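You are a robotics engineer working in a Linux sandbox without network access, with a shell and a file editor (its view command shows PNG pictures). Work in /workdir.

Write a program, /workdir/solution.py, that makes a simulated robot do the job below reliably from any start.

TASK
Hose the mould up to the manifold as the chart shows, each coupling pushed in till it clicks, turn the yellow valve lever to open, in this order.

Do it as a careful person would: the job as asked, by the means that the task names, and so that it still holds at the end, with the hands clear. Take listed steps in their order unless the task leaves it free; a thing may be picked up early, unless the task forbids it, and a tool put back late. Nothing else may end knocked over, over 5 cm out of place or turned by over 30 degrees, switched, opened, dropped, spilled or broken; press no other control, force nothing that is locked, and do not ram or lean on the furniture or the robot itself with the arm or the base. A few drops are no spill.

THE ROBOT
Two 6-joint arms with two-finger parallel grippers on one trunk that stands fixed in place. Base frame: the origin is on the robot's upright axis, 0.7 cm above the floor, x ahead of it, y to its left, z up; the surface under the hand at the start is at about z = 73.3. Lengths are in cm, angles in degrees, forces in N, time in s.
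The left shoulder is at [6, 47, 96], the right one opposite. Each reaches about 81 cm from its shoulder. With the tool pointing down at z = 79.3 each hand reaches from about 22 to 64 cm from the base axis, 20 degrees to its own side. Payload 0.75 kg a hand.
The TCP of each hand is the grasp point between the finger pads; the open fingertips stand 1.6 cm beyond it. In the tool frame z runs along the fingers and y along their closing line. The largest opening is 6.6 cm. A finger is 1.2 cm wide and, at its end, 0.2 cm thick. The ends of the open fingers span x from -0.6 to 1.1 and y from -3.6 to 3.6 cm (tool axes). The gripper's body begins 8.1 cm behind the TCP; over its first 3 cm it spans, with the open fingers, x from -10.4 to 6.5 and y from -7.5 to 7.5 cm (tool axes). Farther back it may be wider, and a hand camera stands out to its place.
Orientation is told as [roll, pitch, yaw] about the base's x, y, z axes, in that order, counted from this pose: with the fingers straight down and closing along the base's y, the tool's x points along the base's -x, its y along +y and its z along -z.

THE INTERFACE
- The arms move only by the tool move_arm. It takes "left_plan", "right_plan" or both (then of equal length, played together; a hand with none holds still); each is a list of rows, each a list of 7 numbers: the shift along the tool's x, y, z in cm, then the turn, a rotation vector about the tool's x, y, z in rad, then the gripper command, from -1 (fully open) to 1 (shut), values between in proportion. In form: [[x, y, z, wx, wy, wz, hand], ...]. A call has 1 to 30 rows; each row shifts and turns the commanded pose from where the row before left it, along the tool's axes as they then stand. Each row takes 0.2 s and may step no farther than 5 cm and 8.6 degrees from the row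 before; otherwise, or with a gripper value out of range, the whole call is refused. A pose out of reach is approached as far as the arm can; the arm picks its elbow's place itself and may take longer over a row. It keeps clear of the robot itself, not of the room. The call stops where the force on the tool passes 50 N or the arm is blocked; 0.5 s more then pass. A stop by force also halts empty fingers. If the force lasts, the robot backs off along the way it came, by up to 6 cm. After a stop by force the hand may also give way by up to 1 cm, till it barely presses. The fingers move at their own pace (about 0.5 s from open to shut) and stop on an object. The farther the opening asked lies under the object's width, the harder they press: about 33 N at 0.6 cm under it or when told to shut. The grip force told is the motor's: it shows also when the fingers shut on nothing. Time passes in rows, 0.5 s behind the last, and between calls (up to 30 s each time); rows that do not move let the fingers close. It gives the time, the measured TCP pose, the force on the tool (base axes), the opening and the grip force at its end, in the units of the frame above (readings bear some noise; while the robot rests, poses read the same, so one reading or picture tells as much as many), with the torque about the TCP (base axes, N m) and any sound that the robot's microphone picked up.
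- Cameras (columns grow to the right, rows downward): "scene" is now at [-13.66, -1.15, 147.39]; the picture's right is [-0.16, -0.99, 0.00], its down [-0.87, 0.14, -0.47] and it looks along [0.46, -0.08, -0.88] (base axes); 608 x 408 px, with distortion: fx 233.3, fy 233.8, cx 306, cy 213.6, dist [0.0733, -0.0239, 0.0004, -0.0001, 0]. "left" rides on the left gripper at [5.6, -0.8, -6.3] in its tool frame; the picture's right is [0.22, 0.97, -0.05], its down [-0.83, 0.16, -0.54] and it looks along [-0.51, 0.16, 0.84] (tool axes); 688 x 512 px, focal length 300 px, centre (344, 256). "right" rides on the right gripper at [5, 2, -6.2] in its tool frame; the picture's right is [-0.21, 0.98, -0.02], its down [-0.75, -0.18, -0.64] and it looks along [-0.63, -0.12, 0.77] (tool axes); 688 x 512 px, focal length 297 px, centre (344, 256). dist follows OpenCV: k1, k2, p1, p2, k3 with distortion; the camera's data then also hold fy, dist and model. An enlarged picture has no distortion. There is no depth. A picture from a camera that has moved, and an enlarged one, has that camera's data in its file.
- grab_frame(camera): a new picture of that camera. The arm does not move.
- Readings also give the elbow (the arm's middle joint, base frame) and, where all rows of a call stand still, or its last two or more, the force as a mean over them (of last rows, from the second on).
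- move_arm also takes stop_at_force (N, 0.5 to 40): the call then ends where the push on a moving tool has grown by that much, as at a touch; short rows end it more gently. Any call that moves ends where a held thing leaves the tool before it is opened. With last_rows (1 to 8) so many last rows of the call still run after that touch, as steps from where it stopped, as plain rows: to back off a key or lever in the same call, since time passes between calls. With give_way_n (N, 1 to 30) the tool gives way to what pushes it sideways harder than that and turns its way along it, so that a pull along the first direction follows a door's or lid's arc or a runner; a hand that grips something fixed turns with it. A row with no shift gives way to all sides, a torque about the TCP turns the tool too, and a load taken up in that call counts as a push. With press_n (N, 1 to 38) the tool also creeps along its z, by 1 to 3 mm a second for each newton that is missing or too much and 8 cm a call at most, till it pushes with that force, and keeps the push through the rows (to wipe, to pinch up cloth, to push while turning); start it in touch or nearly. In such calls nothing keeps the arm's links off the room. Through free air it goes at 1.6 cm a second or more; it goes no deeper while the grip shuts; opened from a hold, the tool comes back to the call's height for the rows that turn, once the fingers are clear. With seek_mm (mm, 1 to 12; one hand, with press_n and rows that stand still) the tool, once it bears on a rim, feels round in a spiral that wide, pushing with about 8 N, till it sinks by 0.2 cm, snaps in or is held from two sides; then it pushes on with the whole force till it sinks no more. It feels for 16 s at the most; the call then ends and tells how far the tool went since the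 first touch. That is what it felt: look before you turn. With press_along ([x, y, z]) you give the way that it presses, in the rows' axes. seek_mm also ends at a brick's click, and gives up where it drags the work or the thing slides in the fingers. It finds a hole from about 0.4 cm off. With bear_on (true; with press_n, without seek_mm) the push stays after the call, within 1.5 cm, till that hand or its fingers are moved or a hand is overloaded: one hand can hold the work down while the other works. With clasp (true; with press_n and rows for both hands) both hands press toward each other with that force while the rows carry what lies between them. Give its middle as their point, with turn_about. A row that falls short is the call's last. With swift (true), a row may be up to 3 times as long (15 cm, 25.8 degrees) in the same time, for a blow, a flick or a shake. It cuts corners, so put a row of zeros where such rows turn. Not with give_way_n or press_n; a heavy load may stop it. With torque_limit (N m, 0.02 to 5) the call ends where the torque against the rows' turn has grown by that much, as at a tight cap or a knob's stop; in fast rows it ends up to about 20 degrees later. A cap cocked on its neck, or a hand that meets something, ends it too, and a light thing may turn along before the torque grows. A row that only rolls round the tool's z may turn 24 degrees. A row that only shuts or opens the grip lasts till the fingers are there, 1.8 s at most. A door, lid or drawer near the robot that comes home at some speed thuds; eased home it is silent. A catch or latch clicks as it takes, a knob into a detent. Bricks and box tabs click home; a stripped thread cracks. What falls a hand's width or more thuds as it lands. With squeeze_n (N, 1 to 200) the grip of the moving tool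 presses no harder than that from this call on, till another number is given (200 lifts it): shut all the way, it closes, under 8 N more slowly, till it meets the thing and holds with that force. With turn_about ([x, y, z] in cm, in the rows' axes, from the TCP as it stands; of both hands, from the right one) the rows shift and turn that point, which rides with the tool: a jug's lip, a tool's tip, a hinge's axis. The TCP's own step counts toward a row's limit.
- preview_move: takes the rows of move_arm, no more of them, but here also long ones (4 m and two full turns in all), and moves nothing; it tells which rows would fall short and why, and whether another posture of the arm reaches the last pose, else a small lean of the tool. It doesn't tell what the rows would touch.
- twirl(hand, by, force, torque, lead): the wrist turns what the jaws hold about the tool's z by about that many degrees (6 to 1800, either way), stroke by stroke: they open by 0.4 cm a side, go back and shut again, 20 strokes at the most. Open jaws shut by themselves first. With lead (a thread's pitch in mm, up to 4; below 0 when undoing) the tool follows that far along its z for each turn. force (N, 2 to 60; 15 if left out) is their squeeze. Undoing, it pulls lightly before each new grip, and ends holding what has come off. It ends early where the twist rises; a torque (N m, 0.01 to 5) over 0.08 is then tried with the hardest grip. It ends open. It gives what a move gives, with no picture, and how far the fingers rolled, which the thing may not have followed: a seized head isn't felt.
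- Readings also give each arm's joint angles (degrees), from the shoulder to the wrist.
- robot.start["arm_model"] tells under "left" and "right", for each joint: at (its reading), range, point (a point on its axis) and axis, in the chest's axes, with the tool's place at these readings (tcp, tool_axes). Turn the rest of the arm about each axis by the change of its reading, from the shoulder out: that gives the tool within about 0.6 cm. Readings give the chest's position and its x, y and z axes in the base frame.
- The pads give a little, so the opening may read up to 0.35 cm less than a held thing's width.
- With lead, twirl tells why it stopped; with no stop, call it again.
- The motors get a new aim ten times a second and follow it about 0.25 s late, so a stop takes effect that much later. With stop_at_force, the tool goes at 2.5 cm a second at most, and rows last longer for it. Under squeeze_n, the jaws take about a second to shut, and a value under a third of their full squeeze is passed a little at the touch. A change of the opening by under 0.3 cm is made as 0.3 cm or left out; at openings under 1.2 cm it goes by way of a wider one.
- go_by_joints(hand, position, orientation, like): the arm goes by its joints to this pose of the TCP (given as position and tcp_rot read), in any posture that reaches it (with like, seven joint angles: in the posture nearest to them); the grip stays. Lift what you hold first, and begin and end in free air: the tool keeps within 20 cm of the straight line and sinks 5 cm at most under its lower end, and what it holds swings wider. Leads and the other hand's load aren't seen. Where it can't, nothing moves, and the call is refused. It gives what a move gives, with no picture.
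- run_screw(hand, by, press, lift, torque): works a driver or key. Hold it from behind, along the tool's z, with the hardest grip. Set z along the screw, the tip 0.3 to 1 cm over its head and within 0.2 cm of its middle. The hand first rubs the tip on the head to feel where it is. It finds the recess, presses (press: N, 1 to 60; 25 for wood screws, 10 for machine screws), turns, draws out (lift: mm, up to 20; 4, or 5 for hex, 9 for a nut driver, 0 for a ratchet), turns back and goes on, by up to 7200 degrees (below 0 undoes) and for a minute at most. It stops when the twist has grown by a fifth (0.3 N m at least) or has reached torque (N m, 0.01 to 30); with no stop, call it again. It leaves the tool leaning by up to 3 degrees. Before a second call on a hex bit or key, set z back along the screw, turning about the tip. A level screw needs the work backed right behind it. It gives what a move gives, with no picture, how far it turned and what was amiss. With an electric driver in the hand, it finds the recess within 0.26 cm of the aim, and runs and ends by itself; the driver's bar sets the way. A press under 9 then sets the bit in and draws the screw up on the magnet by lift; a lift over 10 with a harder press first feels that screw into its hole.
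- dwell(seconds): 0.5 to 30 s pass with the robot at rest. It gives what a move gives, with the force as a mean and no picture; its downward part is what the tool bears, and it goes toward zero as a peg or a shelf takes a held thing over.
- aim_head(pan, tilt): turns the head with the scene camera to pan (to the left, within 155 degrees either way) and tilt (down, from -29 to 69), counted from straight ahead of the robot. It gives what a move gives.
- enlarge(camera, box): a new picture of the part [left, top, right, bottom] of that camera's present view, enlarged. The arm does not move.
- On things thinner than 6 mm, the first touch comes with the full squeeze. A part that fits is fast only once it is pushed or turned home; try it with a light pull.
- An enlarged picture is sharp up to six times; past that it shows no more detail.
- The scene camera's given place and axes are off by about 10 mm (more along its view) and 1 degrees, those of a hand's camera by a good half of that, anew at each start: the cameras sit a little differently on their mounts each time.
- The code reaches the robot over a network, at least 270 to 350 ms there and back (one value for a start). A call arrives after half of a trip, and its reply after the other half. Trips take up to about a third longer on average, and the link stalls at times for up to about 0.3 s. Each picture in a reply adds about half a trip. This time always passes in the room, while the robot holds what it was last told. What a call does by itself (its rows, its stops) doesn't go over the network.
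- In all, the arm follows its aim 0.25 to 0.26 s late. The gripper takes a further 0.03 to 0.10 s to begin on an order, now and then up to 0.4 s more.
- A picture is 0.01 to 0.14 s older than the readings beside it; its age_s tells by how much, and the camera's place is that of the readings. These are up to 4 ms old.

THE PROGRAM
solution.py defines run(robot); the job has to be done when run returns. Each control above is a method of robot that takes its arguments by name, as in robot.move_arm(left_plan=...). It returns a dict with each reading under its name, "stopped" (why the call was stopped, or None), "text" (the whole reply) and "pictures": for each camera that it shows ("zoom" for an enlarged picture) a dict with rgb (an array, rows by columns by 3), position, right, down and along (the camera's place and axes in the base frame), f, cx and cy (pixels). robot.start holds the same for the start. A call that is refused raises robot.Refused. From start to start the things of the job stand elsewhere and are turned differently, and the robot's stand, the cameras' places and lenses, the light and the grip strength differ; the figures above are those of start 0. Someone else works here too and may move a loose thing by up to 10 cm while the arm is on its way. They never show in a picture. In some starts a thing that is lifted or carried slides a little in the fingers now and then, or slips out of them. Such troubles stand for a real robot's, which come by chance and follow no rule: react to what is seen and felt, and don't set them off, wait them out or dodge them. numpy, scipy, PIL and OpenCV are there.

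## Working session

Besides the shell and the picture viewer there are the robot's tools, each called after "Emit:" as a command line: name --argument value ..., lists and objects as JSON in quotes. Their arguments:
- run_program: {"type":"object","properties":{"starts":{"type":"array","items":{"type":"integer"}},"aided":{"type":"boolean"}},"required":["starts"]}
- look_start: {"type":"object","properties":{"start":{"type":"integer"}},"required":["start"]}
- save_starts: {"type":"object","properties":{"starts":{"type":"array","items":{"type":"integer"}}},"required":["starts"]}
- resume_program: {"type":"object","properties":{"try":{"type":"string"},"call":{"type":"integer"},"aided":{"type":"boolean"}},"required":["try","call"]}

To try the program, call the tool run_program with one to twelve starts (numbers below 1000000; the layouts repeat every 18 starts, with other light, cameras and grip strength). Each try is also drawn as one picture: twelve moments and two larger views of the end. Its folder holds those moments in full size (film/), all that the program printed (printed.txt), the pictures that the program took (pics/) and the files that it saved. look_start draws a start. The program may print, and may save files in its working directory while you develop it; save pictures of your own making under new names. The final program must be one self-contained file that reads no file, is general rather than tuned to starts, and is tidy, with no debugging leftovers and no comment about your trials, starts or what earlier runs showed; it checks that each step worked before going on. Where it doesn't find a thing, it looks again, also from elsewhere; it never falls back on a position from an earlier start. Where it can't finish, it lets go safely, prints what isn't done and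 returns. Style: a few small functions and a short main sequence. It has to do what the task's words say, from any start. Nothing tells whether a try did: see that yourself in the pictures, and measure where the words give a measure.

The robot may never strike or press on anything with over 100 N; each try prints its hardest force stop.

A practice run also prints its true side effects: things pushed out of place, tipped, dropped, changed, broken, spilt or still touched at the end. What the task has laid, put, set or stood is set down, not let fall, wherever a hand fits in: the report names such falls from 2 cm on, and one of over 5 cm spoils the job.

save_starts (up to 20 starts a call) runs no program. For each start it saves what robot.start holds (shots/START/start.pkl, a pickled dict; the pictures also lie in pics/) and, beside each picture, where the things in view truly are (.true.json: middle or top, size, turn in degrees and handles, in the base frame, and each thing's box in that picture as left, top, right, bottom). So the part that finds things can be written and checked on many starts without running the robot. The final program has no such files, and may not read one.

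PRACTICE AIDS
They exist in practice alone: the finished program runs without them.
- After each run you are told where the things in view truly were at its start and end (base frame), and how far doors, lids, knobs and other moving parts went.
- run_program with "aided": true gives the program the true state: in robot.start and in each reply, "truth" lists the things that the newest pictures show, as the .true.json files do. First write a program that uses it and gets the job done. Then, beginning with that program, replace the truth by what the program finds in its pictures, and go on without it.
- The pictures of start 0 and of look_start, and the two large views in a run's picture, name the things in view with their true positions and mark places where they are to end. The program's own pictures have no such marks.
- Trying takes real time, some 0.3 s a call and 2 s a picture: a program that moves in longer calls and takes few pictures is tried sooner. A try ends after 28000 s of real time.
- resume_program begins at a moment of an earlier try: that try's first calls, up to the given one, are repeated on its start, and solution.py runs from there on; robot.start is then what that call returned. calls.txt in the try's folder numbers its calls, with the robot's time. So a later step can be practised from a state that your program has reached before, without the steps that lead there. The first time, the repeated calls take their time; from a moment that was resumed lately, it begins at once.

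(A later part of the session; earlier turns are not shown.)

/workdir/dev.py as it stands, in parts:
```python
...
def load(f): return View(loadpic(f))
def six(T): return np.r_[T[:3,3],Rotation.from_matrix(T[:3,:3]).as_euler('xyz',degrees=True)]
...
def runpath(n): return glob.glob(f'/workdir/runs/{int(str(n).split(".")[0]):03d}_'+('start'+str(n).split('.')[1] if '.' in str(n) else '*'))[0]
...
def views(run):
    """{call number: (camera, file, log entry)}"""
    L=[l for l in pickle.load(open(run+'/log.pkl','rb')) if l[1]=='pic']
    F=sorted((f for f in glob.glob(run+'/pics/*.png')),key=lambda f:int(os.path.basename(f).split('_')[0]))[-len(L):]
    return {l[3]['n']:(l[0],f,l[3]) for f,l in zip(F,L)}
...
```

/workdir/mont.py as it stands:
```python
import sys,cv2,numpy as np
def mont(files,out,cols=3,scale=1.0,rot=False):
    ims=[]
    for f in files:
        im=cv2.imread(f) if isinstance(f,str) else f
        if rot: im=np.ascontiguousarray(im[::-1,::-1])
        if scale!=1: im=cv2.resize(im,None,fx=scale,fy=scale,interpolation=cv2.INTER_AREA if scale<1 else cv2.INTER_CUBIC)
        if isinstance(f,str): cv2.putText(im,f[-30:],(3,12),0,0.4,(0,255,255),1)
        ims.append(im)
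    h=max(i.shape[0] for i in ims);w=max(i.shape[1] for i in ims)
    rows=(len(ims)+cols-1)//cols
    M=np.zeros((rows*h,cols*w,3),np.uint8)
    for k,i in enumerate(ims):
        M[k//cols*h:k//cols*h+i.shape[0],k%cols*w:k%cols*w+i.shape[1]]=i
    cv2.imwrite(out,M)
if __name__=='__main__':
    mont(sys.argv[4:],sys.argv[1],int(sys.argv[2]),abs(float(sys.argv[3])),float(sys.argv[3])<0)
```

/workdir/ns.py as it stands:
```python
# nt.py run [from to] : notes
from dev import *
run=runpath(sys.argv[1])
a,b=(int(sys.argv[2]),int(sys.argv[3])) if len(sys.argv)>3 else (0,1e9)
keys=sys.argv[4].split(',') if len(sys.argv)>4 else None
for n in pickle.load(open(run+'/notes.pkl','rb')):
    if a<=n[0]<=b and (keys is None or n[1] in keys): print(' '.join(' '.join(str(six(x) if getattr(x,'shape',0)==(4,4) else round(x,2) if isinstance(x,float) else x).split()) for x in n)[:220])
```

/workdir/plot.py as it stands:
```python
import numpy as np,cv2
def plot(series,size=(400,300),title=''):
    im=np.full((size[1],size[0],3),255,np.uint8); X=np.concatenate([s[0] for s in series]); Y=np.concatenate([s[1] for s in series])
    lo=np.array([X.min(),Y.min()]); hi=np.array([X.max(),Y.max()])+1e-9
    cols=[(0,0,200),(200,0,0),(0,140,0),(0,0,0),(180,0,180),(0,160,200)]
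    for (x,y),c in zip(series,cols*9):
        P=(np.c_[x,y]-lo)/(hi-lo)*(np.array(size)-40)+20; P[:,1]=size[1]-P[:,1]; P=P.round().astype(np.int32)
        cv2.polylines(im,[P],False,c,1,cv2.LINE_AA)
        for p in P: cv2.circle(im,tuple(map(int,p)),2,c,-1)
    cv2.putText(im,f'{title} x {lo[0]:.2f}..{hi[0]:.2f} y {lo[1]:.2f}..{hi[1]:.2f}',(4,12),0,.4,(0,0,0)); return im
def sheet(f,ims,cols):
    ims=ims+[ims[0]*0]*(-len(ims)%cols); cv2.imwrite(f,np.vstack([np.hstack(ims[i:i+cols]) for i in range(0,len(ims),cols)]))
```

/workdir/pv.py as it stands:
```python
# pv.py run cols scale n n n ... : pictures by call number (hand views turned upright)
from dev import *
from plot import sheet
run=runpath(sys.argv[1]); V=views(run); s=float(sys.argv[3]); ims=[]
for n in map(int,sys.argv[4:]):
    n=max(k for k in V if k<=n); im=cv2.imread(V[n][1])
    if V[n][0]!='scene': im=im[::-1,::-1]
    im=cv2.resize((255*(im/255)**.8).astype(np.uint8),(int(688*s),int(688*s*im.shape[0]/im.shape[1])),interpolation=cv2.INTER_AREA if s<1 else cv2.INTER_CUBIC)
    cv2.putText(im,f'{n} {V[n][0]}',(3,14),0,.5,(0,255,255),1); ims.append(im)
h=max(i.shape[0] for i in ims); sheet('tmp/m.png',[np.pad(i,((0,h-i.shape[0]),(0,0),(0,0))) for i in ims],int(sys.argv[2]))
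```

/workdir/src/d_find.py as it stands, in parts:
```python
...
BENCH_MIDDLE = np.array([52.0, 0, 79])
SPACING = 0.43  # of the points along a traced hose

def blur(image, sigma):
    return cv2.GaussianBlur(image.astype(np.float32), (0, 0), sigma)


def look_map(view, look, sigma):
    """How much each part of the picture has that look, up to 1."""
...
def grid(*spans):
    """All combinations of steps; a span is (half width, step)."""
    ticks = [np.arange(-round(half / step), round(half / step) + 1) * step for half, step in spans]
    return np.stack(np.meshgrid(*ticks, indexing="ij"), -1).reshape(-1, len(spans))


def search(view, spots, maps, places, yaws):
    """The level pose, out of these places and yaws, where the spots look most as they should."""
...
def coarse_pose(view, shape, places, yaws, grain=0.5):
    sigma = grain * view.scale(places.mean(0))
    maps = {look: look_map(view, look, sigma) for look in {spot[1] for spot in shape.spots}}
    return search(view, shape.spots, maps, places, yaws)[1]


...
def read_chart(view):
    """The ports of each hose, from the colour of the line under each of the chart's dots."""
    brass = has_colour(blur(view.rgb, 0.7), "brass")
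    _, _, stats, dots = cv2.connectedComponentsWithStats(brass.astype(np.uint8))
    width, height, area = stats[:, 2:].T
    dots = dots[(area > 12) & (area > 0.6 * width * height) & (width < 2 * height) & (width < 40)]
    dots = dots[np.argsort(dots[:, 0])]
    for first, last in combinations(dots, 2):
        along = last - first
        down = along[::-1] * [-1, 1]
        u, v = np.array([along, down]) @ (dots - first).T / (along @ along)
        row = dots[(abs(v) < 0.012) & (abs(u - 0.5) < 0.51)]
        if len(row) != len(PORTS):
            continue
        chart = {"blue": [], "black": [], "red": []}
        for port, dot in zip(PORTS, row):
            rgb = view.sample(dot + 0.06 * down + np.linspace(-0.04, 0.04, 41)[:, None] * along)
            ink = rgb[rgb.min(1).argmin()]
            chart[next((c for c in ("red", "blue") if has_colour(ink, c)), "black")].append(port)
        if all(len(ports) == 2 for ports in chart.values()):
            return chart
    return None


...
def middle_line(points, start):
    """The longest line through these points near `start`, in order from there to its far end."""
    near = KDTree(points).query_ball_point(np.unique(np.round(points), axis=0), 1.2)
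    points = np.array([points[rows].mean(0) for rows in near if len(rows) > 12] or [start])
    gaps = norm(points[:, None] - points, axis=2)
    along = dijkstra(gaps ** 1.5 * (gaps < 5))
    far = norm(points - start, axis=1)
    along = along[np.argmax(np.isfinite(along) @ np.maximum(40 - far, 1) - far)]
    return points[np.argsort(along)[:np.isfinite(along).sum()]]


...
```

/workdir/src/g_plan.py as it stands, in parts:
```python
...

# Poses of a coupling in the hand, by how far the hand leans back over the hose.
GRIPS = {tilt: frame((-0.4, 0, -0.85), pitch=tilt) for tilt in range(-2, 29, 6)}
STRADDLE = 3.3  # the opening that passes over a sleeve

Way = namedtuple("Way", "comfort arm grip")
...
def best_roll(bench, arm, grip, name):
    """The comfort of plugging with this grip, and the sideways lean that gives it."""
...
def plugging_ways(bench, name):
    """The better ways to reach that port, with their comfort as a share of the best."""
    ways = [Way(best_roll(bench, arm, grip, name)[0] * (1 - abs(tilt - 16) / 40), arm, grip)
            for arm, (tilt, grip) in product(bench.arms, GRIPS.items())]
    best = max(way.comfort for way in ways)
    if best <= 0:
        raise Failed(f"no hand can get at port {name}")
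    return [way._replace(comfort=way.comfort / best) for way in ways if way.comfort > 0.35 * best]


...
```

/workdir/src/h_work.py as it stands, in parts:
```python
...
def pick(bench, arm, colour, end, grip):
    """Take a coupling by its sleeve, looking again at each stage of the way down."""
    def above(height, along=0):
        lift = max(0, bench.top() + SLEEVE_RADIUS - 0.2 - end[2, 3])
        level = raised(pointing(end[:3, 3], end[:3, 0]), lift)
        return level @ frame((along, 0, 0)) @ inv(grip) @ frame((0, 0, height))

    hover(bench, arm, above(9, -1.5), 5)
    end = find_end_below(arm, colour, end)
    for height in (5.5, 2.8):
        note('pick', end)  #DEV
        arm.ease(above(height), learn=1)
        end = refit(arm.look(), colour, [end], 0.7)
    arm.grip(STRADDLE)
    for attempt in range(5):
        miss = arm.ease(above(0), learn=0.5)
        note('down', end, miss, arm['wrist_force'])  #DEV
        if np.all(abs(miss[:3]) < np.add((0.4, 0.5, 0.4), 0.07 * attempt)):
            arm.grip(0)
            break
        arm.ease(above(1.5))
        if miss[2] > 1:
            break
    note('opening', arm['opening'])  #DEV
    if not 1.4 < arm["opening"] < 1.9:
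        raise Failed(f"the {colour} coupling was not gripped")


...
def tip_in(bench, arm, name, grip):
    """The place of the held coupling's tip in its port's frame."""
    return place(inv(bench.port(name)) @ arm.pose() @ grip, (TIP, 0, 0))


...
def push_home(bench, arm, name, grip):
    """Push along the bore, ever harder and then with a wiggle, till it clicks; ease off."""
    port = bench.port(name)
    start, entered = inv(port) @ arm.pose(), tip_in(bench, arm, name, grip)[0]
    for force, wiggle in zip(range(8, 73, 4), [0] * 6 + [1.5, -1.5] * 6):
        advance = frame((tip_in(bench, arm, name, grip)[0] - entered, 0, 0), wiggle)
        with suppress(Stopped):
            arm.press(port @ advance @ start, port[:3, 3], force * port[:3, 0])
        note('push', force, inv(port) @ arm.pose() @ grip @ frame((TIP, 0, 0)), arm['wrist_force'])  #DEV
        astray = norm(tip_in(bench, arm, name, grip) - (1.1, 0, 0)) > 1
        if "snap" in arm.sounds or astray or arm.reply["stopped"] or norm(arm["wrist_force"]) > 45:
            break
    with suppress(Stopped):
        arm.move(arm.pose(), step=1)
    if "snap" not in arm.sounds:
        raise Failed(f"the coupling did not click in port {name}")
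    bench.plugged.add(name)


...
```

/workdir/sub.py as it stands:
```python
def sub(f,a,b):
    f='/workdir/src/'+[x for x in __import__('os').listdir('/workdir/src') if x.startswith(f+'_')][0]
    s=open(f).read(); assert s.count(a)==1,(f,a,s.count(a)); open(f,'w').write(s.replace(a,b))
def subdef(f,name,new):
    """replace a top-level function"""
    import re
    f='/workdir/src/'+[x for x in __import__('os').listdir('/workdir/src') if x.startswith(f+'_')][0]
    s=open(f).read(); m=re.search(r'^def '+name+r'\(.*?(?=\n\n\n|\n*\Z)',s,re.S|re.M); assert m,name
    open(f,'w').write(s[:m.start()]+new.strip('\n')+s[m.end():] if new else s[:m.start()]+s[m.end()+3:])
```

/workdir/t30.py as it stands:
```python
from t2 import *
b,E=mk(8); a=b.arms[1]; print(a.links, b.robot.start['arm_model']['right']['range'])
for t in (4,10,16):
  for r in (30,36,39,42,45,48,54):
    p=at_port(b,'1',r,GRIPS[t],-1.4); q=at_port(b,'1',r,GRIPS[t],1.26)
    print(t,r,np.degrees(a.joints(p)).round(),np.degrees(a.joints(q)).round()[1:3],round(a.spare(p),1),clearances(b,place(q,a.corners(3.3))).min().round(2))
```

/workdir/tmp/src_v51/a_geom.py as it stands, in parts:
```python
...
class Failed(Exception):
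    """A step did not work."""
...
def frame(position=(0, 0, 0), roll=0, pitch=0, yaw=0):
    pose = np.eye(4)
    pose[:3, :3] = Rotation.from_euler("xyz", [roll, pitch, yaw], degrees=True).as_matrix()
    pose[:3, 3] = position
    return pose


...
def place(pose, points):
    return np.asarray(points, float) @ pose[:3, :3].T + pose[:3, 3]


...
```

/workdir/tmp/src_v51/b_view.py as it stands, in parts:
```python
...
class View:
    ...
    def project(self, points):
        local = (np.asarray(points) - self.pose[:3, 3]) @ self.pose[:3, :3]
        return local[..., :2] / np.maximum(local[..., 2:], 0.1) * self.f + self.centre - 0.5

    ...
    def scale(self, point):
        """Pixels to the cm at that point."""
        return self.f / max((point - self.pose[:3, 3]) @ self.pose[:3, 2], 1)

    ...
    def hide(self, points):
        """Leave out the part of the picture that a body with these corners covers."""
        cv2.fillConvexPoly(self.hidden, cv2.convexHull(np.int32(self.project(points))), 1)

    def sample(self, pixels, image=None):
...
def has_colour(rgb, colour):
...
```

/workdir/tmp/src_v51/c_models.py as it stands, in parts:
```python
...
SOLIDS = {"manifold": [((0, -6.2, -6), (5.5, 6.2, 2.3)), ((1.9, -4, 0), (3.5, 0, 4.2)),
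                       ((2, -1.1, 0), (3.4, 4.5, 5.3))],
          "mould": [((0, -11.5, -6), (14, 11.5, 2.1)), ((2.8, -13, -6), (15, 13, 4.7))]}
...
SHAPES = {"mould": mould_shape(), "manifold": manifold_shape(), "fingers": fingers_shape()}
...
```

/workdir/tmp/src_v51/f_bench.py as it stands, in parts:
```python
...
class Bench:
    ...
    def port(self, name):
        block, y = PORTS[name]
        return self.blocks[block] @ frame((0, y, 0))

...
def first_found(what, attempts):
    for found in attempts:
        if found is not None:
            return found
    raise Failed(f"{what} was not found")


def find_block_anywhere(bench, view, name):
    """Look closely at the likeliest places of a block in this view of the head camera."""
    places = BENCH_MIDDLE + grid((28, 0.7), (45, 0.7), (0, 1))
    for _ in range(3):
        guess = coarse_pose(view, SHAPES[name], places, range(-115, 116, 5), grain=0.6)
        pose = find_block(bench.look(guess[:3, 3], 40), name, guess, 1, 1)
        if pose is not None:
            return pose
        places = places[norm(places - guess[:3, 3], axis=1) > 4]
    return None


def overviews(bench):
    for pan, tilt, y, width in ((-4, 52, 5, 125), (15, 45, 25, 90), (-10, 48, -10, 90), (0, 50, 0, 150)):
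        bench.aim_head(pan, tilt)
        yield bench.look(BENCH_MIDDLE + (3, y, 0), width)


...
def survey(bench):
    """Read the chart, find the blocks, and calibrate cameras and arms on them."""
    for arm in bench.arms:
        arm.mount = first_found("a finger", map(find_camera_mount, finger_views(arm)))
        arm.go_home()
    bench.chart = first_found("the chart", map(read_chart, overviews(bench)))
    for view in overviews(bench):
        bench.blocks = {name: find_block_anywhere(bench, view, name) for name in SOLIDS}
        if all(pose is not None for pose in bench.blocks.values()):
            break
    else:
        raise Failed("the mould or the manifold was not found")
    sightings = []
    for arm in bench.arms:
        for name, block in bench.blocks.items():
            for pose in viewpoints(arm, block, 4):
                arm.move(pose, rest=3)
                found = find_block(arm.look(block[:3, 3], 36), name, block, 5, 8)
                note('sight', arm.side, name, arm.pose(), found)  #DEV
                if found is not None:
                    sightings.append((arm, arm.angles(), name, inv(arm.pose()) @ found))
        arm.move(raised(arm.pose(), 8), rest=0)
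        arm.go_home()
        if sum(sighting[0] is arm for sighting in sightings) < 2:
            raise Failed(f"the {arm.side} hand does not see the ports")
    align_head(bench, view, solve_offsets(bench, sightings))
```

View /workdir/tmp/m.png

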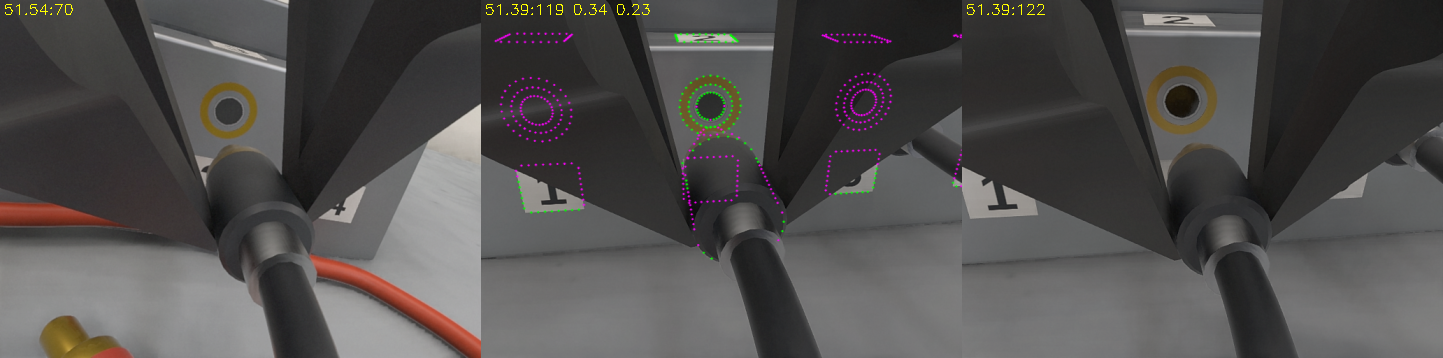

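```bash
cd /workdir && rm -f tmp/m.png; python ns.py 51.55 195 273 SHIFT,laid,ends,PLAN,down,run,nudge,push,STOP | cut -c1-170; python ns.py 51.55 273 322 ends,run,nudge | cut -c1-150; python - <<'E'
from dev import *
V=views(runpath('51.46')); print([k for k in V if V[k][0]=='scene'])
E
python pv.py 51.46 3 0.7 10 11 12 13 14 17
```

```text
199 ends blue [ 34.15 -30.59 73.8 0.05 2.88 -70.13] [ 43.69 -23.45 73.65 0.12 2.09 -89.57] ([43.0, -23.6, 74.1], 270.0, 90) ([33.8, -30.7, 74.1], -71.0, 90)
199 PLAN blue FLOW left -0.34 [-0.4 0. -0.85 0. 4. 0. ] (False, np.False_, np.True_, np.float64(29.570779618364966))
199 SHIFT blue FLOW right [-0.4 0. -0.85 0. 22. 0. ] [ 43.69 -23.45 73.65 0.12 2.09 -89.57] [39. 0. 74.47 0. 0. 50. ]
207 down [ 43.19 -23.39 74.1 0.08 1.35 -90.75] [-0.08 -0.18 -0.04 0.01 0.01 0. ] [-0.1, 1.4, 4.3]
212 laid [-0.01 -0.02 0.6 0.01 0.51 -0.16] [-5.3, -7.5, 3.3]
220 ends blue [39.35 -0.58 73.68 -0. 4.22 35.93] [ 33.9 -29.81 73.88 -0.08 2.41 -40.03] ([39.1, -0.2, 74.2], 37.0, 89) ([33.8, -29.9, 74.1], -40.0, 90)
220 PLAN blue FLOW left 0.26 [-0.4 0. -0.85 0. 4. 0. ] (False, np.False_, np.False_, np.float64(8.190104638028568))
228 down [38.93 -0.65 74.37 0.08 2.89 37.24] [ 0.07 -0.09 0.19 -0.01 -0. 0. ] [1.4, -2.5, 4.5]
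233 run -1 [ -1.53 0.29 -1.04 -11.13 0.79 0.06] [-12.7, 11.6, 1.6]
236 run -0.6 [ -0.77 -0.15 -0.19 -12.02 0.12 0.17] [-14.7, 11.7, 1.7]
239 run -0.6 [ -0.57 0.01 0.11 -12.1 -0.06 -0.04] [-14.0, 11.5, 1.8]
242 run 0.9 [ 0.21 -0.19 -0.29 -11.13 1.19 -0.29] [-23.9, 19.1, 2.9]
242 nudge 0.21 -0.19 -0.29
244 run -0.6 [ -0.59 -0.05 -0. -12.09 -0.22 0.06] [-13.6, 12.5, 0.9]
247 run -0.6 [ -0.36 -0.21 -0.02 -12.16 0.19 0.07] [-17.8, 13.3, 1.1]
250 run -0.6 [ -0.44 -0.04 -0.08 -12.08 0.16 -0.21] [-17.9, 13.9, 1.5]
253 run 0.9 [ 0.31 -0. -0.09 -11.87 0.52 -0.21] [-23.2, 15.5, 3.5]
254 nudge 0.38 0.03 -0.09
255 push 8 [ 0.43 0.03 -0.08 -11.67 0.62 -0.26] [-22.2, 10.6, 1.6]
256 push 12 [ 0.54 0.03 -0.14 -11.88 0.43 -0.03] [-22.3, 4.4, -0.2]
257 push 16 [ 0.55 0.03 -0.13 -11.78 0.43 0.06] [-27.4, 7.5, -2.3]
258 push 20 [ 0.59 0.04 -0.13 -11.77 0.44 0.56] [-13.6, -6.2, -0.2]
259 push 24 [ 0.64 0.03 -0.14 -11.88 0.26 1.08] [5.3, -22.2, 3.2]
260 push 28 [ 0.67 0.04 -0.08 -11.58 0.15 1.03] [-13.6, -7.5, -0.2]
261 push 32 [ 0.68 0.06 -0.08 -10.9 -0.47 0.76] [-19.5, -4.0, -0.9]
262 push 36 [ 0.86 0.03 0.03 -11.3 -0.64 1.72] [-12.6, -5.2, 6.2]
263 push 40 [ 0.84 0.07 0.05 -10.43 -1.27 1.22] [-10.1, -10.5, -1.0]
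264 STOP ['stopped in row 4 (left hand): the force on the tool passed its limit at 50 N (the readings are from after the stop); the commanded pose is now the measured one
264 push 44 [ 0.84 0.05 0.08 -10.72 -1.25 1.66] [-13.2, 11.3, -0.2]
269 laid [-0.19 0.27 0.3 0.54 0.06 -0.35] [-10.1, 12.7, 4.1]
277 ends blue [ 33.84 -23.63 73.84 -0. 2.37 -36.06] [39.27 -0.23 73.86 0.23 6.07 16.32] ([39.2, 0.0, 74.2], 16.0, 87) ([33.7, -23.7, 74.1], -36.0, 90)
290 run -1 [ -1.57 0.34 -0.99 -11.39 0.82 0.03] [-7.7, 8.3, 2.7]
293 run -0.6 [ -0.56 0.1 -0. -12.19 -0.09 0.01] [-9.1, 9.9, 1.8]
296 run 0.9 [ 0.22 -0.19 -0.28 -11.57 0.64 0.05] [-17.2, 15.0, 4.5]
296 nudge 0.22 -0.19 -0.28
298 run -0.6 [ -0.55 -0.11 -0. -11.86 0.02 -0.1 ] [-9.9, 9.9, 2.2]
301 run -0.6 [ -0.43 0.01 -0.11 -11.81 -0.06 0.17] [-10.5, 10.7, 0.9]
304 run 0.9 [ 0.16 -0.25 -0.48 -11.34 1.08 0.12] [-17.6, 16.1, 4.6]
304 nudge 0.16 -0.25 -0.48
306 run -0.6 [ -0.42 -0.01 0.01 -11.85 0.06 0.06] [-10.1, 11.0, 1.8]
309 run -0.6 [ -0.37 -0.12 -0.08 -11.99 0.23 0.18] [-13.6, 11.2, 1.9]
312 run 0.9 [ 0.69 -0.04 -0.16 -11.4 0.33 0.3 ] [-18.3, 14.3, 3.9]
313 nudge 0.74 -0.02 -0.18
[8, 9, 11, 12, 13, 14, 15, 16, 18, 19, 20, 21, 22, 23, 25, 26, 27, 28, 29, 30, 32, 33, 34, 35, 36, 37, 38]
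```

View /workdir/tmp/m.png

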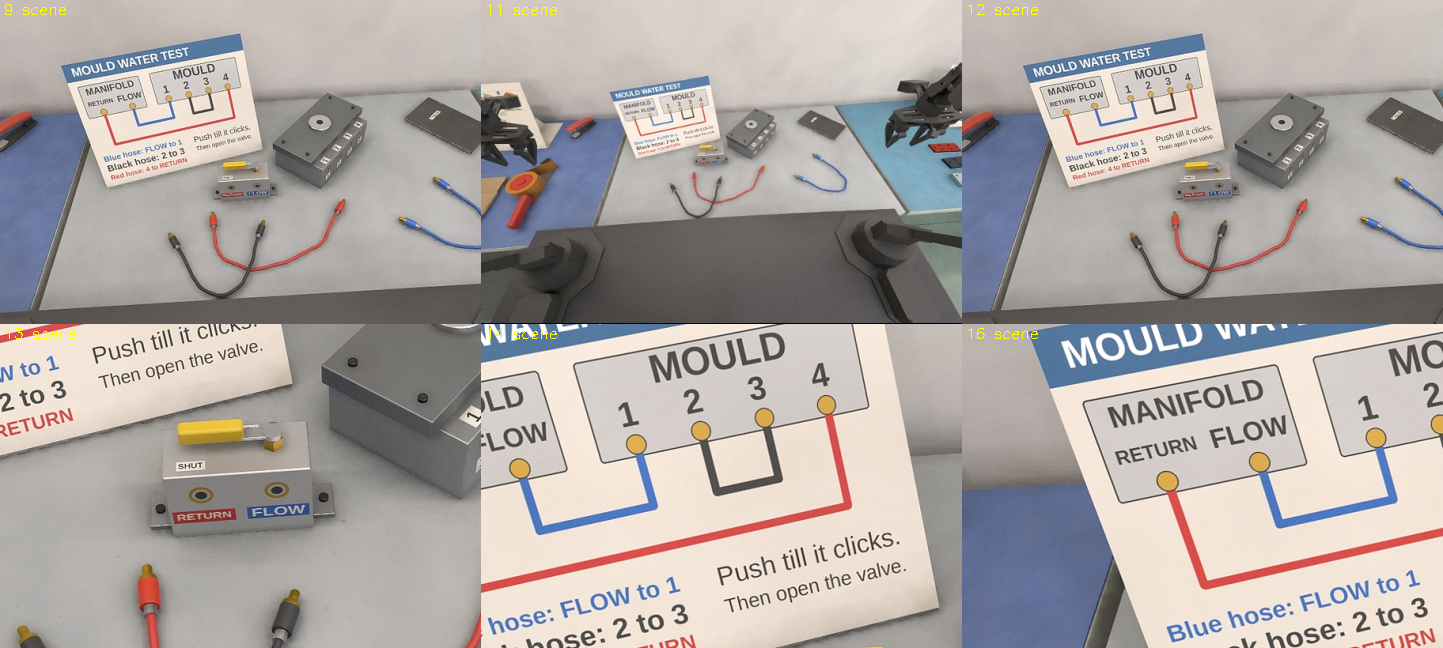

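```bash
cd /workdir && cat > t38.py <<'E'
from dev import *
rows=[]
for run in sorted(sum((glob.glob(f'runs/{int(k):03d}_*') for k in sys.argv[1:]),[])):
    if int(run.split('start')[1])%18==8: continue
    N=pickle.load(open(run+'/notes.pkl','rb')); S=[i for i,n in enumerate(N) if n[1]=='SNAP']
    for a,b in zip(S,S[1:]+[len(N)]):
        G={}
        for n in N[a:b]: G.setdefault(n[1],[]).append(n[2:])
        if 'nudge' not in G: continue
        P={p[0]:p[1][0,3] for p in G.get('push',[])}
        rows.append((run[6:8]+'.'+run.split('start')[1],N[a][0],G['PLAN'][0][1][:3]+G['PLAN'][0][2][0],[round(float(x[0]),2) for x in G['nudge']],'FAILED' not in G,[round(float(P[f]),2) for f in(12,16,20,24) if f in P],max(P,default=0)))
print(len(rows),'first go',sum(len(r[3])==1 and r[4] for r in rows))
print('low',*[r for r in sorted(rows,key=lambda r:r[3][-1])[:14]],sep='\n')
print('multi',*[r[:5] for r in rows if len(r[3])>1 or not r[4]],sep='\n')
print(np.percentile([r[5][1] for r in rows if r[4] and len(r[5])>1],[0,2,5,10,50,90]))
E
python t38.py 50 51
```

```text
117 first go 109
low
('51.53', 267, '1r', [0.37], False, [0.84, 0.89, 0.94, 0.96], 72)
('51.55', 216, 'FLOl', [0.21, 0.38], False, [0.54, 0.55, 0.59, 0.64], 44)
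('50.48', 123, '2r', [0.4], True, [0.83, 0.94, 1.01, 1.29], 24)
('51.53', 147, '2r', [0.4], True, [0.91, 0.98, 1.01, 1.04], 36)
('51.53', 391, '4r', [0.42], True, [0.87, 0.95, 0.99, 1.26], 24)
('51.51', 235, 'FLOl', [0.12, 0.43], True, [0.77, 0.91, 1.16, 1.37], 24)
('50.50', 121, '2r', [0.45], True, [0.82, 0.96, 1.31], 20)
('51.48', 125, '2r', [0.46], True, [0.89, 0.99, 1.3], 20)
('50.40', 165, 'FLOr', [0.47], True, [0.89, 1.01, 1.09, 1.43], 24)
('51.45', 168, 'FLOr', [0.47], True, [0.87, 0.97, 0.99, 1.3], 24)
('50.40', 86, '2r', [0.48], True, [0.66, 0.86, 0.93, 0.97], 32)
('50.48', 70, '3r', [0.48], True, [0.9, 0.97, 1.41], 20)
('51.48', 433, '1r', [0.48], True, [0.87, 0.92, 0.95, 1.23], 24)
('51.53', 70, '3r', [0.48], True, [0.82, 0.94, 0.98, 1.17], 28)
multi
('50.38', 256, '4r', [0.19, 0.53], True)
('50.40', 122, 'RETr', [0.44, 0.5], True)
('50.52', 204, '1r', [0.19, 0.67], True)
('51.48', 192, 'FLOr', [0.19, 0.12, 0.56], True)
('51.51', 235, 'FLOl', [0.12, 0.43], True)
('51.53', 267, '1r', [0.37], False)
('51.55', 216, 'FLOl', [0.21, 0.38], False)
('51.55', 273, 'FLOl', [0.22, 0.16, 0.74], True)
[0.81 0.84 0.88 0.9  0.98 1.14]
```

```bash
cd /workdir && cat > t39.py <<'E'
from dev import *
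D={}
for run in sorted(sum((glob.glob(f'runs/{int(k):03d}_*') for k in sys.argv[1:]),[])):
    if int(run.split('start')[1])%18==8: continue
    N=pickle.load(open(run+'/notes.pkl','rb')); key=None
    for i,n in enumerate(N):
        if n[1]=='PLAN': key=n[3][:3]+(n[4] or ' ')[0]
        if n[1]=='run' and n[2]<0: reh=n[3][:3,3]
        if n[1]=='sight' and len(n)==5: last=n
        if n[1]=='nudge':
            D.setdefault(key,[]).append(n[2:5])
            if n[2]<0.33: print(run[5:],n[0],key,reh,np.array(n[2:5]),'hits',last[4],six(last[2]))
for k,v in D.items():
    v=np.array(v); v=v[v[:,0]>.39]; print(k,len(v),v.mean(0),v.std(0))
E
python t39.py 50 51
```

```text
050_start38 279 4r [-0.71 -0.1  -0.02] [ 0.19  0.11 -0.29] hits 95 [-0.21 -0.02 -0.83 -0.09 15.05 -0.33]
050_start52 228 1r [-0.59  0.19  0.06] [ 0.19  0.07 -0.2 ] hits 71 [-0.54 -0.03 -0.79  0.01 14.71  0.04]
051_start48 216 FLOr [-0.63 -0.07  0.03] [ 0.19  0.09 -0.17] hits 74 [-0.25 -0.03 -0.93 -0.05 20.48 -0.15]
051_start48 221 FLOr [-0.65 -0.05 -0.13] [ 0.12  0.39 -0.18] hits 74 [-0.26 -0.03 -0.93 -0.15 20.01 -0.44]
051_start51 258 FLOl [-0.6  -0.1   0.04] [ 0.12 -0.5  -0.29] hits 35 [-0.39  0.04 -0.96  0.21 15.58  0.76]
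051_start55 242 FLOl [-0.57  0.01  0.11] [ 0.21 -0.19 -0.29] hits 60 [-0.47  0.01 -0.92  0.    3.82  0.06]
051_start55 296 FLOl [-0.56  0.1  -0.  ] [ 0.22 -0.19 -0.28] hits 42 [-0.37  0.02 -0.7   0.08 26.67  0.17]
051_start55 304 FLOl [-0.43  0.01 -0.11] [ 0.16 -0.25 -0.48] hits 43 [-0.38  0.02 -0.67  0.3  20.36  0.85]
3r 20 [ 0.67 -0.03 -0.08] [0.11 0.02 0.03]
2r 20 [ 0.65 -0.03 -0.11] [0.14 0.03 0.04]
RETl 17 [ 0.66  0.   -0.1 ] [0.1  0.03 0.04]
FLOl 7 [ 0.66 -0.01 -0.11] [0.14 0.03 0.03]
1r 18 [ 0.69 -0.01 -0.08] [0.1  0.03 0.04]
4r 17 [ 0.66 -0.03 -0.08] [0.09 0.03 0.04]
FLOr 13 [ 0.56  0.01 -0.14] [0.07 0.03 0.05]
RETr 4 [ 0.56  0.1  -0.18] [0.14 0.06 0.04]
```

```bash
cd /workdir && cat > tmp/ed.py <<'E'
from sub import *
sub('h','''        if miss[2] > 1:
            break
''','''        if attempt > 1 and miss[2] > 1:
            break
''')
sub('h','''        astray = norm(tip_in(bench, arm, name, grip) - (1.1, 0, 0)) > 1
''','''        tip = tip_in(bench, arm, name, grip)
        astray = norm(tip - (1.1, 0, 0)) > 1 or (force >= 20 and tip[0] < min(0.68, entered + 0.3))
''')
sub('g','''    ways = [Way(best_roll(bench, arm, grip, name)[0] * (1 - abs(tilt - 16) / 40), arm, grip)
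            for arm, (tilt, grip) in product(bench.arms, GRIPS.items())]
''','''    ways = [Way(best_roll(bench, arm, grip, name)[0] * TILTS[tilt], arm, grip)
            for arm, (tilt, grip) in product(bench.arms, GRIPS.items())]
''')
sub('g','''# Poses of a coupling in the hand, by how far the hand leans back over the hose.
GRIPS = {tilt: frame((-0.4, 0, -0.85), pitch=tilt) for tilt in range(-2, 29, 6)}
''','''# How far the hand may lean back over the hose, and how well it then sees both tip and port.
TILTS = {-2: 0.55, 4: 0.7, 10: 0.85, 16: 1, 22: 0.85, 28: 0.3}
GRIPS = {tilt: frame((-0.4, 0, -0.85), pitch=tilt) for tilt in TILTS}  # a coupling in the hand
''')
sub('d','''        if all(len(ports) == 2 for ports in chart.values()):
''','''        if all(len(ports) == 2 for ports in chart.values()):
            view.hide_pixels(first + ((0.5, 0.05) + grid((0.6, 0.6), (0.35, 0.35))) @ [along, down])
''')
sub('d','''    """The ports of each hose, from the colour of the line under each of the chart's dots."""''',
'''    """The ports of each hose, from the colour of the line under each dot. Hides the chart."""''')
sub('d','''    maps = {look: look_map(view, look, sigma) for look in {spot[1] for spot in shape.spots}}
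''','''    maps = {look: look_map(view, look, sigma) * (view.hidden == 0)
            for look in {spot[1] for spot in shape.spots}}
''')
sub('b','''        cv2.fillConvexPoly(self.hidden, cv2.convexHull(np.int32(self.project(points))), 1)
''','''        self.hide_pixels(self.project(points))

    def hide_pixels(self, corners):
        cv2.fillConvexPoly(self.hidden, cv2.convexHull(np.int32(corners)), 1)
''')
sub('f','''    bench.chart = first_found("the chart", map(read_chart, overviews(bench)))
    for view in overviews(bench):
        bench.blocks = {name: find_block_anywhere(bench, view, name) for name in SOLIDS}
        if all(pose is not None for pose in bench.blocks.values()):
            break
    else:
        raise Failed("the mould or the manifold was not found")
''','''    for view in overviews(bench):
        bench.chart = read_chart(view) or bench.chart
        bench.blocks = {name: find_block_anywhere(bench, view, name) for name in SOLIDS}
        if all(found is not None for found in (bench.chart, *bench.blocks.values())):
            break
    else:
        raise Failed("the chart, the mould or the manifold was not found")
''')
E
PYTHONPATH=. python tmp/ed.py; python t30.py; cat > t40.py <<'E'
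from dev import *
for run in sorted(glob.glob('runs/05[01]_*')):
    V=views(run); v=load(V[9][1]); ch=read_chart(v); out=[]
    T=[t for t in V[9][2]['truth'] if 'mould' in t['name']]
    places = BENCH_MIDDLE + grid((28, 0.7), (45, 0.7), (0, 1))
    sh=SHAPES['mould']; sigma=.6*v.scale(places.mean(0)); maps={l:look_map(v,l,sigma)*(v.hidden==0) for l in {s[1] for s in sh.spots}}
    s,g=search(v,sh.spots,maps,places,range(-115,116,5)); s2,g2=search(v,sh.spots,maps,places[norm(places-g[:3,3],axis=1)>12],range(-115,116,5))
    print(run[-2:],int(run[-2:])%18,ch is not None,round(s,1),six(g)[[0,1,5]].round(),T and T[0]['yaw']+90,'|',round(s2,1),six(g2)[[0,1,5]].round())
E
python t40.py
```

```text
[30.59 30.   19.98] [[-175.0, 175.0], [-104.0, 70.0], [0.0, 0.0], [2.0, 178.0], [-175.0, 175.0], [-105.0, 126.0], [-175.0, 175.0]]
4 30 [ 44.  81.  17. -11.  54. 104.] [81. 17.] -2.3 0.0
4 36 [ 44.  82.  17. -13.  47. 107.] [82. 17.] -3.4 0.0
4 39 [ 45.  81.  19. -15.  42. 109.] [79. 23.] -2.9 0.0
4 42 [ 45.  78.  27. -18.  35. 113.] [77. 30.] 0.1 0.0
4 45 [ 45.  76.  32. -23.  29. 117.] [75. 35.] 2.1 0.0
4 48 [ 45.  75.  37. -29.  24. 124.] [74. 39.] 3.5 0.0
4 54 [ 45.  73.  44. -52.  16. 147.] [73. 46.] 5.0 0.0
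10 30 [ 46.  81.  17. -19.  56. 111.] [81. 17.] -2.5 0.32
10 36 [ 46.  82.  17. -22.  49. 114.] [82. 17.] -3.6 0.15
10 39 [ 47.  83.  17. -24.  46. 117.] [82. 19.] -4.2 0.15
10 42 [ 47.  81.  22. -28.  41. 121.] [79. 26.] -2.5 0.01
10 45 [ 47.  79.  28. -33.  35. 127.] [77. 32.] -0.0 0.0
10 48 [ 47.  77.  33. -40.  30. 134.] [75. 36.] 1.6 0.0
10 54 [ 47.  75.  40. -59.  23. 155.] [74. 43.] 3.3 0.0
16 30 [ 48.  81.  17. -26.  58. 117.] [81. 17.] -2.9 0.83
16 36 [ 48.  82.  17. -30.  53. 121.] [82. 17.] -3.9 0.77
16 39 [ 48.  83.  17. -32.  50. 124.] [83. 17.] -4.5 0.76
16 42 [ 49.  84.  17. -35.  47. 127.] [82. 20.] -5.2 0.71
16 45 [ 49.  82.  21. -40.  42. 132.] [80. 27.] -3.8 0.7
16 48 [ 49.  80.  27. -46.  38. 140.] [78. 32.] -1.6 0.7
16 54 [ 49.  78.  35. -61.  32. 157.] [76. 39.] 0.7 0.7
36 0 True 6.4 [ 58. -18.  25.] [] | 4.7 [58.  9. -5.]
37 1 True 8.4 [ 51. -13.   0.] [] | 5.1 [ 60.  -5. -95.]
38 2 True 7.9 [ 49. -25. -10.] [] | 5.8 [ 71.  41. -70.]
39 3 True 8.1 [ 47. -10.  10.] [] | 5.1 [ 54.  -1. -80.]Traceback (most recent call last):
  File "/workdir/t40.py", line 3, in <module>
    V=views(run); v=load(V[9][1]); ch=read_chart(v); out=[]
                         ~^^^
KeyError: 9
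```

```bash
cd /workdir && sed -i "s/v=load(V\[9\]\[1\])/n=[k for k in V if V[k][0]=='scene'][1]; v=load(V[n][1])/; s/V\[9\]/V[n]/" t40.py && python t40.py; cat t34.py
```

```text
36 0 True 6.4 [ 58. -18.  25.] [] | 4.7 [58.  9. -5.]
37 1 True 8.4 [ 51. -13.   0.] [] | 5.1 [ 60.  -5. -95.]
38 2 True 7.9 [ 49. -25. -10.] [] | 5.8 [ 71.  41. -70.]
39 3 True 8.1 [ 47. -10.  10.] [] | 5.1 [ 54.  -1. -80.]
40 4 True 7.0 [ 51. -24.  10.] [] | 5.2 [ 32. -24. -90.]
41 5 True 6.5 [ 55. -18.  35.] [] | 5.1 [48.  1.  0.]
43 7 True 6.4 [ 60. -25.  40.] [] | 5.2 [54. -1.  5.]
45 9 True 8.9 [ 56. -25.  10.] [] | 5.3 [ 72.  36. -70.]
48 12 True 8.6 [ 50. -19. -25.] [] | 5.8 [  62.  -15. -115.]
49 13 True 6.5 [ 45. -26.  25.] [] | 5.3 [ 50.  -3. -55.]
50 14 True 7.6 [ 47. -14. -15.] [] | 5.5 [  58.   -8. -105.]
52 16 True 8.0 [ 55. -18. -15.] [] | 5.2 [  66.  -11. -110.]
39 3 True 8.2 [ 47. -10.  10.] [] | 4.9 [ 54.  -1. -80.]
42 6 True 5.6 [ 62. -19.  75.] [] | 4.7 [56.  8.  5.]
44 8 True 6.5 [ 55.  -6. -55.] [] | 4.6 [56. 15. 15.]
45 9 True 8.8 [ 56. -25.  10.] [] | 5.1 [ 72.  36. -70.]
46 10 True 5.1 [ 58. -23.  50.] [] | 4.9 [ 54.   6. -55.]
47 11 True 5.3 [55.  9. -5.] [] | 5.2 [ 52. -20.  40.]
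48 12 True 8.6 [ 50. -19. -25.] [] | 5.8 [  62.  -15. -115.]
51 15 True 6.0 [ 54. -17.  55.] [] | 4.8 [ 52.  12. -10.]
53 17 True 7.9 [ 53. -10. -30.] [] | 5.0 [51.  4. -5.]
54 0 False 7.4 [ 55. -18.  25.] [] | 5.4 [79. 27. 20.]
55 1 True 8.0 [ 53. -15.   0.] [] | 5.2 [ 62.  -6. -95.]
56 2 True 8.8 [ 55. -24. -10.] [] | 5.9 [  65.  -17. -100.]
from dev import *
from plot import sheet
import dev
ims=[]
for run in sorted(glob.glob('runs/050_*')):
    N=pickle.load(open(run+'/notes.pkl','rb')); S=[n[0] for n in N if n[1]=='SNAP'][:-2]; V=views(run); shown=0
    for s in S:
        if s+3 not in V: continue
        v,b,_,r=view_at(run,s+3,V); b.look=lambda *a:v
        trace_hoses(b); bad={c:len(p) for c,p in b.hoses.items() if len(p)<(70 if c=='red' else 45)}
        if bad:
            print(run[-2:],s+3,bad,end='; ')
            if shown<1:
                shown+=1; im=np.clip(v.rgb[...,::-1],0,255).astype(np.uint8).copy()
                for c,P in b.hoses.items():
                    for p in v.project(P): cv2.circle(im,tuple(int(x) for x in p),1,{'red':(0,255,255),'blue':(255,255,0),'black':(0,255,0)}[c],-1)
                cv2.putText(im,f'{run[-2:]} {s+3}',(103,124),0,.5,(0,255,255),1); ims.append(im[100:360,100:540])
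sheet('tmp/m.png',ims,3)
```

```bash
cd /workdir && cat > t41.py <<'E'
from dev import *
from plot import sheet
run=runpath('51.54'); V=views(run); ims=[]
for n in [k for k in V if V[k][0]=='scene' and k<16][1::2]:
    v=load(V[n][1]); brass = has_colour(blur(v.rgb, 0.7), "brass")
    _, _, stats, dots = cv2.connectedComponentsWithStats(brass.astype(np.uint8))
    print(n,read_chart(v),np.c_[dots,stats[:,2:]][stats[:,4]>8].round().astype(int).tolist()[:14])
    im=v.rgb[...,::-1].clip(0,255).astype(np.uint8); im[brass]=(0,255,0); ims.append(im)
sheet('tmp/m.png',ims[:2],2)
E
rm -f tmp/m.png; python t41.py
```

```text
9 None [[304, 205, 608, 410, 248524], [252, 98, 7, 7, 40], [227, 105, 8, 9, 43], [202, 112, 7, 9, 46], [176, 119, 7, 7, 44], [128, 132, 8, 7, 47], [90, 143, 9, 8, 55], [273, 200, 30, 14, 337], [300, 205, 8, 6, 33], [337, 238, 4, 3, 9], [548, 245, 4, 3, 10], [474, 260, 3, 3, 9], [287, 278, 7, 7, 28], [219, 344, 9, 8, 48]]
12 {'blue': ['FLOW', '1'], 'black': ['2', '3'], 'red': ['RETURN', '4']} [[303, 205, 608, 410, 247869], [408, 72, 10, 9, 74], [373, 75, 10, 10, 76], [339, 78, 10, 11, 81], [304, 81, 10, 10, 76], [242, 86, 11, 9, 75], [194, 90, 11, 10, 81], [403, 214, 41, 19, 618], [438, 229, 13, 8, 72], [556, 269, 4, 5, 10], [544, 274, 4, 4, 9], [478, 289, 8, 7, 34], [395, 327, 10, 12, 72], [282, 393, 14, 14, 107]]
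15 {'blue': ['FLOW', '1'], 'black': ['2', '3'], 'red': ['RETURN', '4']} [[304, 205, 608, 410, 248526], [252, 97, 7, 8, 39], [228, 104, 7, 8, 42], [202, 111, 8, 8, 45], [176, 119, 8, 7, 43], [129, 132, 8, 7, 47], [91, 143, 9, 8, 53], [273, 199, 30, 13, 336], [300, 204, 9, 5, 34], [433, 224, 3, 3, 9], [548, 244, 4, 3, 11], [473, 259, 4, 3, 11], [287, 277, 6, 7, 27], [219, 343, 10, 8, 49]]
```

View /workdir/tmp/m.png

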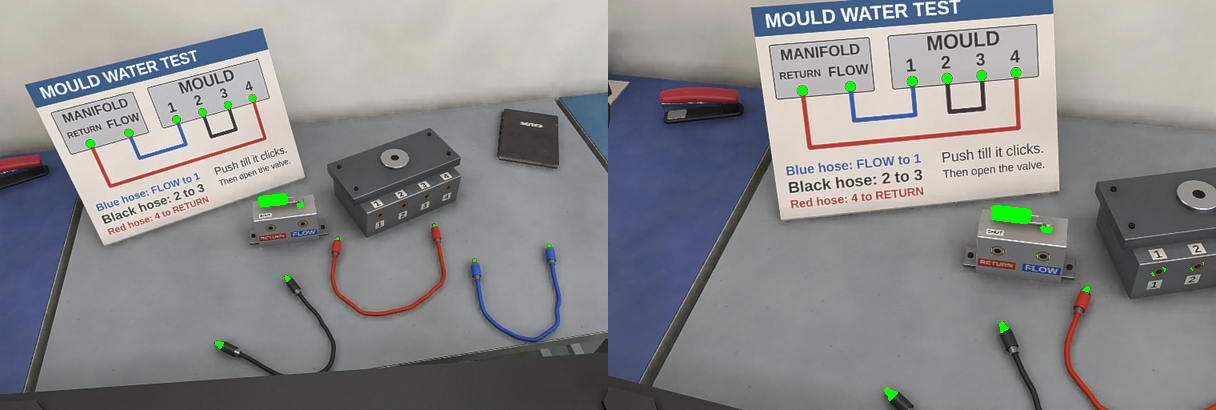

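```bash
cd /workdir && cat > t41.py <<'E'
from dev import *
import dev
orig=dev.has_colour; L=[]
def hc(rgb,c):
    if np.ndim(rgb)==1 and c=='red': L.append(rgb)
    return orig(rgb,c)
dev.has_colour=hc
for run in sorted(glob.glob('runs/05[01]_*')):
    V=views(run); n=[k for k in V if V[k][0]=='scene'][1]; L.clear(); ch=read_chart(load(V[n][1])); A=np.array(L[:6]); top=A.max(1)+12
    print(run[-2:],ch is not None,((A[:,0]-A[:,1])/top)[[0,5]],((A[:,2]-A[:,0])/top)[1:5],((A[:,2]-A[:,1])/top)[1:3])
E
python t41.py | awk 'NR%3==1||/False/'
```

```text
36 True [0.64 0.66] [ 0.61  0.66 -0.05 -0.1 ] [0.38 0.42]
39 True [0.48 0.46] [ 0.46  0.42 -0.02 -0.02] [0.32 0.3 ]
43 True [0.54 0.53] [ 0.53  0.51 -0.13 -0.14] [0.42 0.4 ]
49 True [0.59 0.58] [ 0.6   0.61 -0.07 -0.07] [0.45 0.44]
39 True [0.47 0.45] [ 0.44  0.43 -0.02 -0.05] [0.31 0.32]
45 True [0.5  0.48] [ 0.45  0.46 -0.17 -0.13] [0.37 0.35]
48 True [0.51 0.48] [ 0.48  0.48 -0.04 -0.01] [0.31 0.3 ]Traceback (most recent call last):
  File "/workdir/t41.py", line 9, in <module>
    V=views(run); n=[k for k in V if V[k][0]=='scene'][1]; L.clear(); ch=read_chart(load(V[n][1])); A=np.array(L[:6]); top=A.max(1)+12
                                                                                                                           ~~~~~^^^
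    return umr_maximum(a, axis, None, out, keepdims, initial, where)
numpy.exceptions.AxisError: axis 1 is out of bounds for array of dimension 1
```

```bash
cd /workdir && cat > tmp/ed.py <<'E'
from sub import *
sub('d','area > 0.6 * width','area > 0.5 * width')
sub('d','''    along = dijkstra(gaps ** 1.5 * (gaps < 5))
''','''    vanishing = points[:, 0] < SEEN_FROM
    along = dijkstra(gaps ** 1.5 * (gaps < np.where(np.outer(vanishing, vanishing), 20, 5)))
''')
sub('d','''SPACING = 0.43''','''SEEN_FROM = 27  # nearer than that, the robot's own front may hide the bench from the head
SPACING = 0.43''')
sub('f','''        if pose is not None:
            return pose
        places = places[norm''','''        if pose is not None:
            view.hide(place(pose, [spot[0] for spot in SHAPES[name].spots]))
            return pose
        places = places[norm''')
E
PYTHONPATH=. python tmp/ed.py; rm -f tmp/m.png; sed -i "s#runs/050_\*#runs/05[01]_*[02468]#; s/if len(p)<(70 if c=='red' else 45)/if p[:,0].min()<25 or len(p)<(70 if c=='red' else 45)/; s/print(run\[-2:\],s+3,bad,end='; ')/pass/" t34.py; python t34.py
```

```text
(no output)
```

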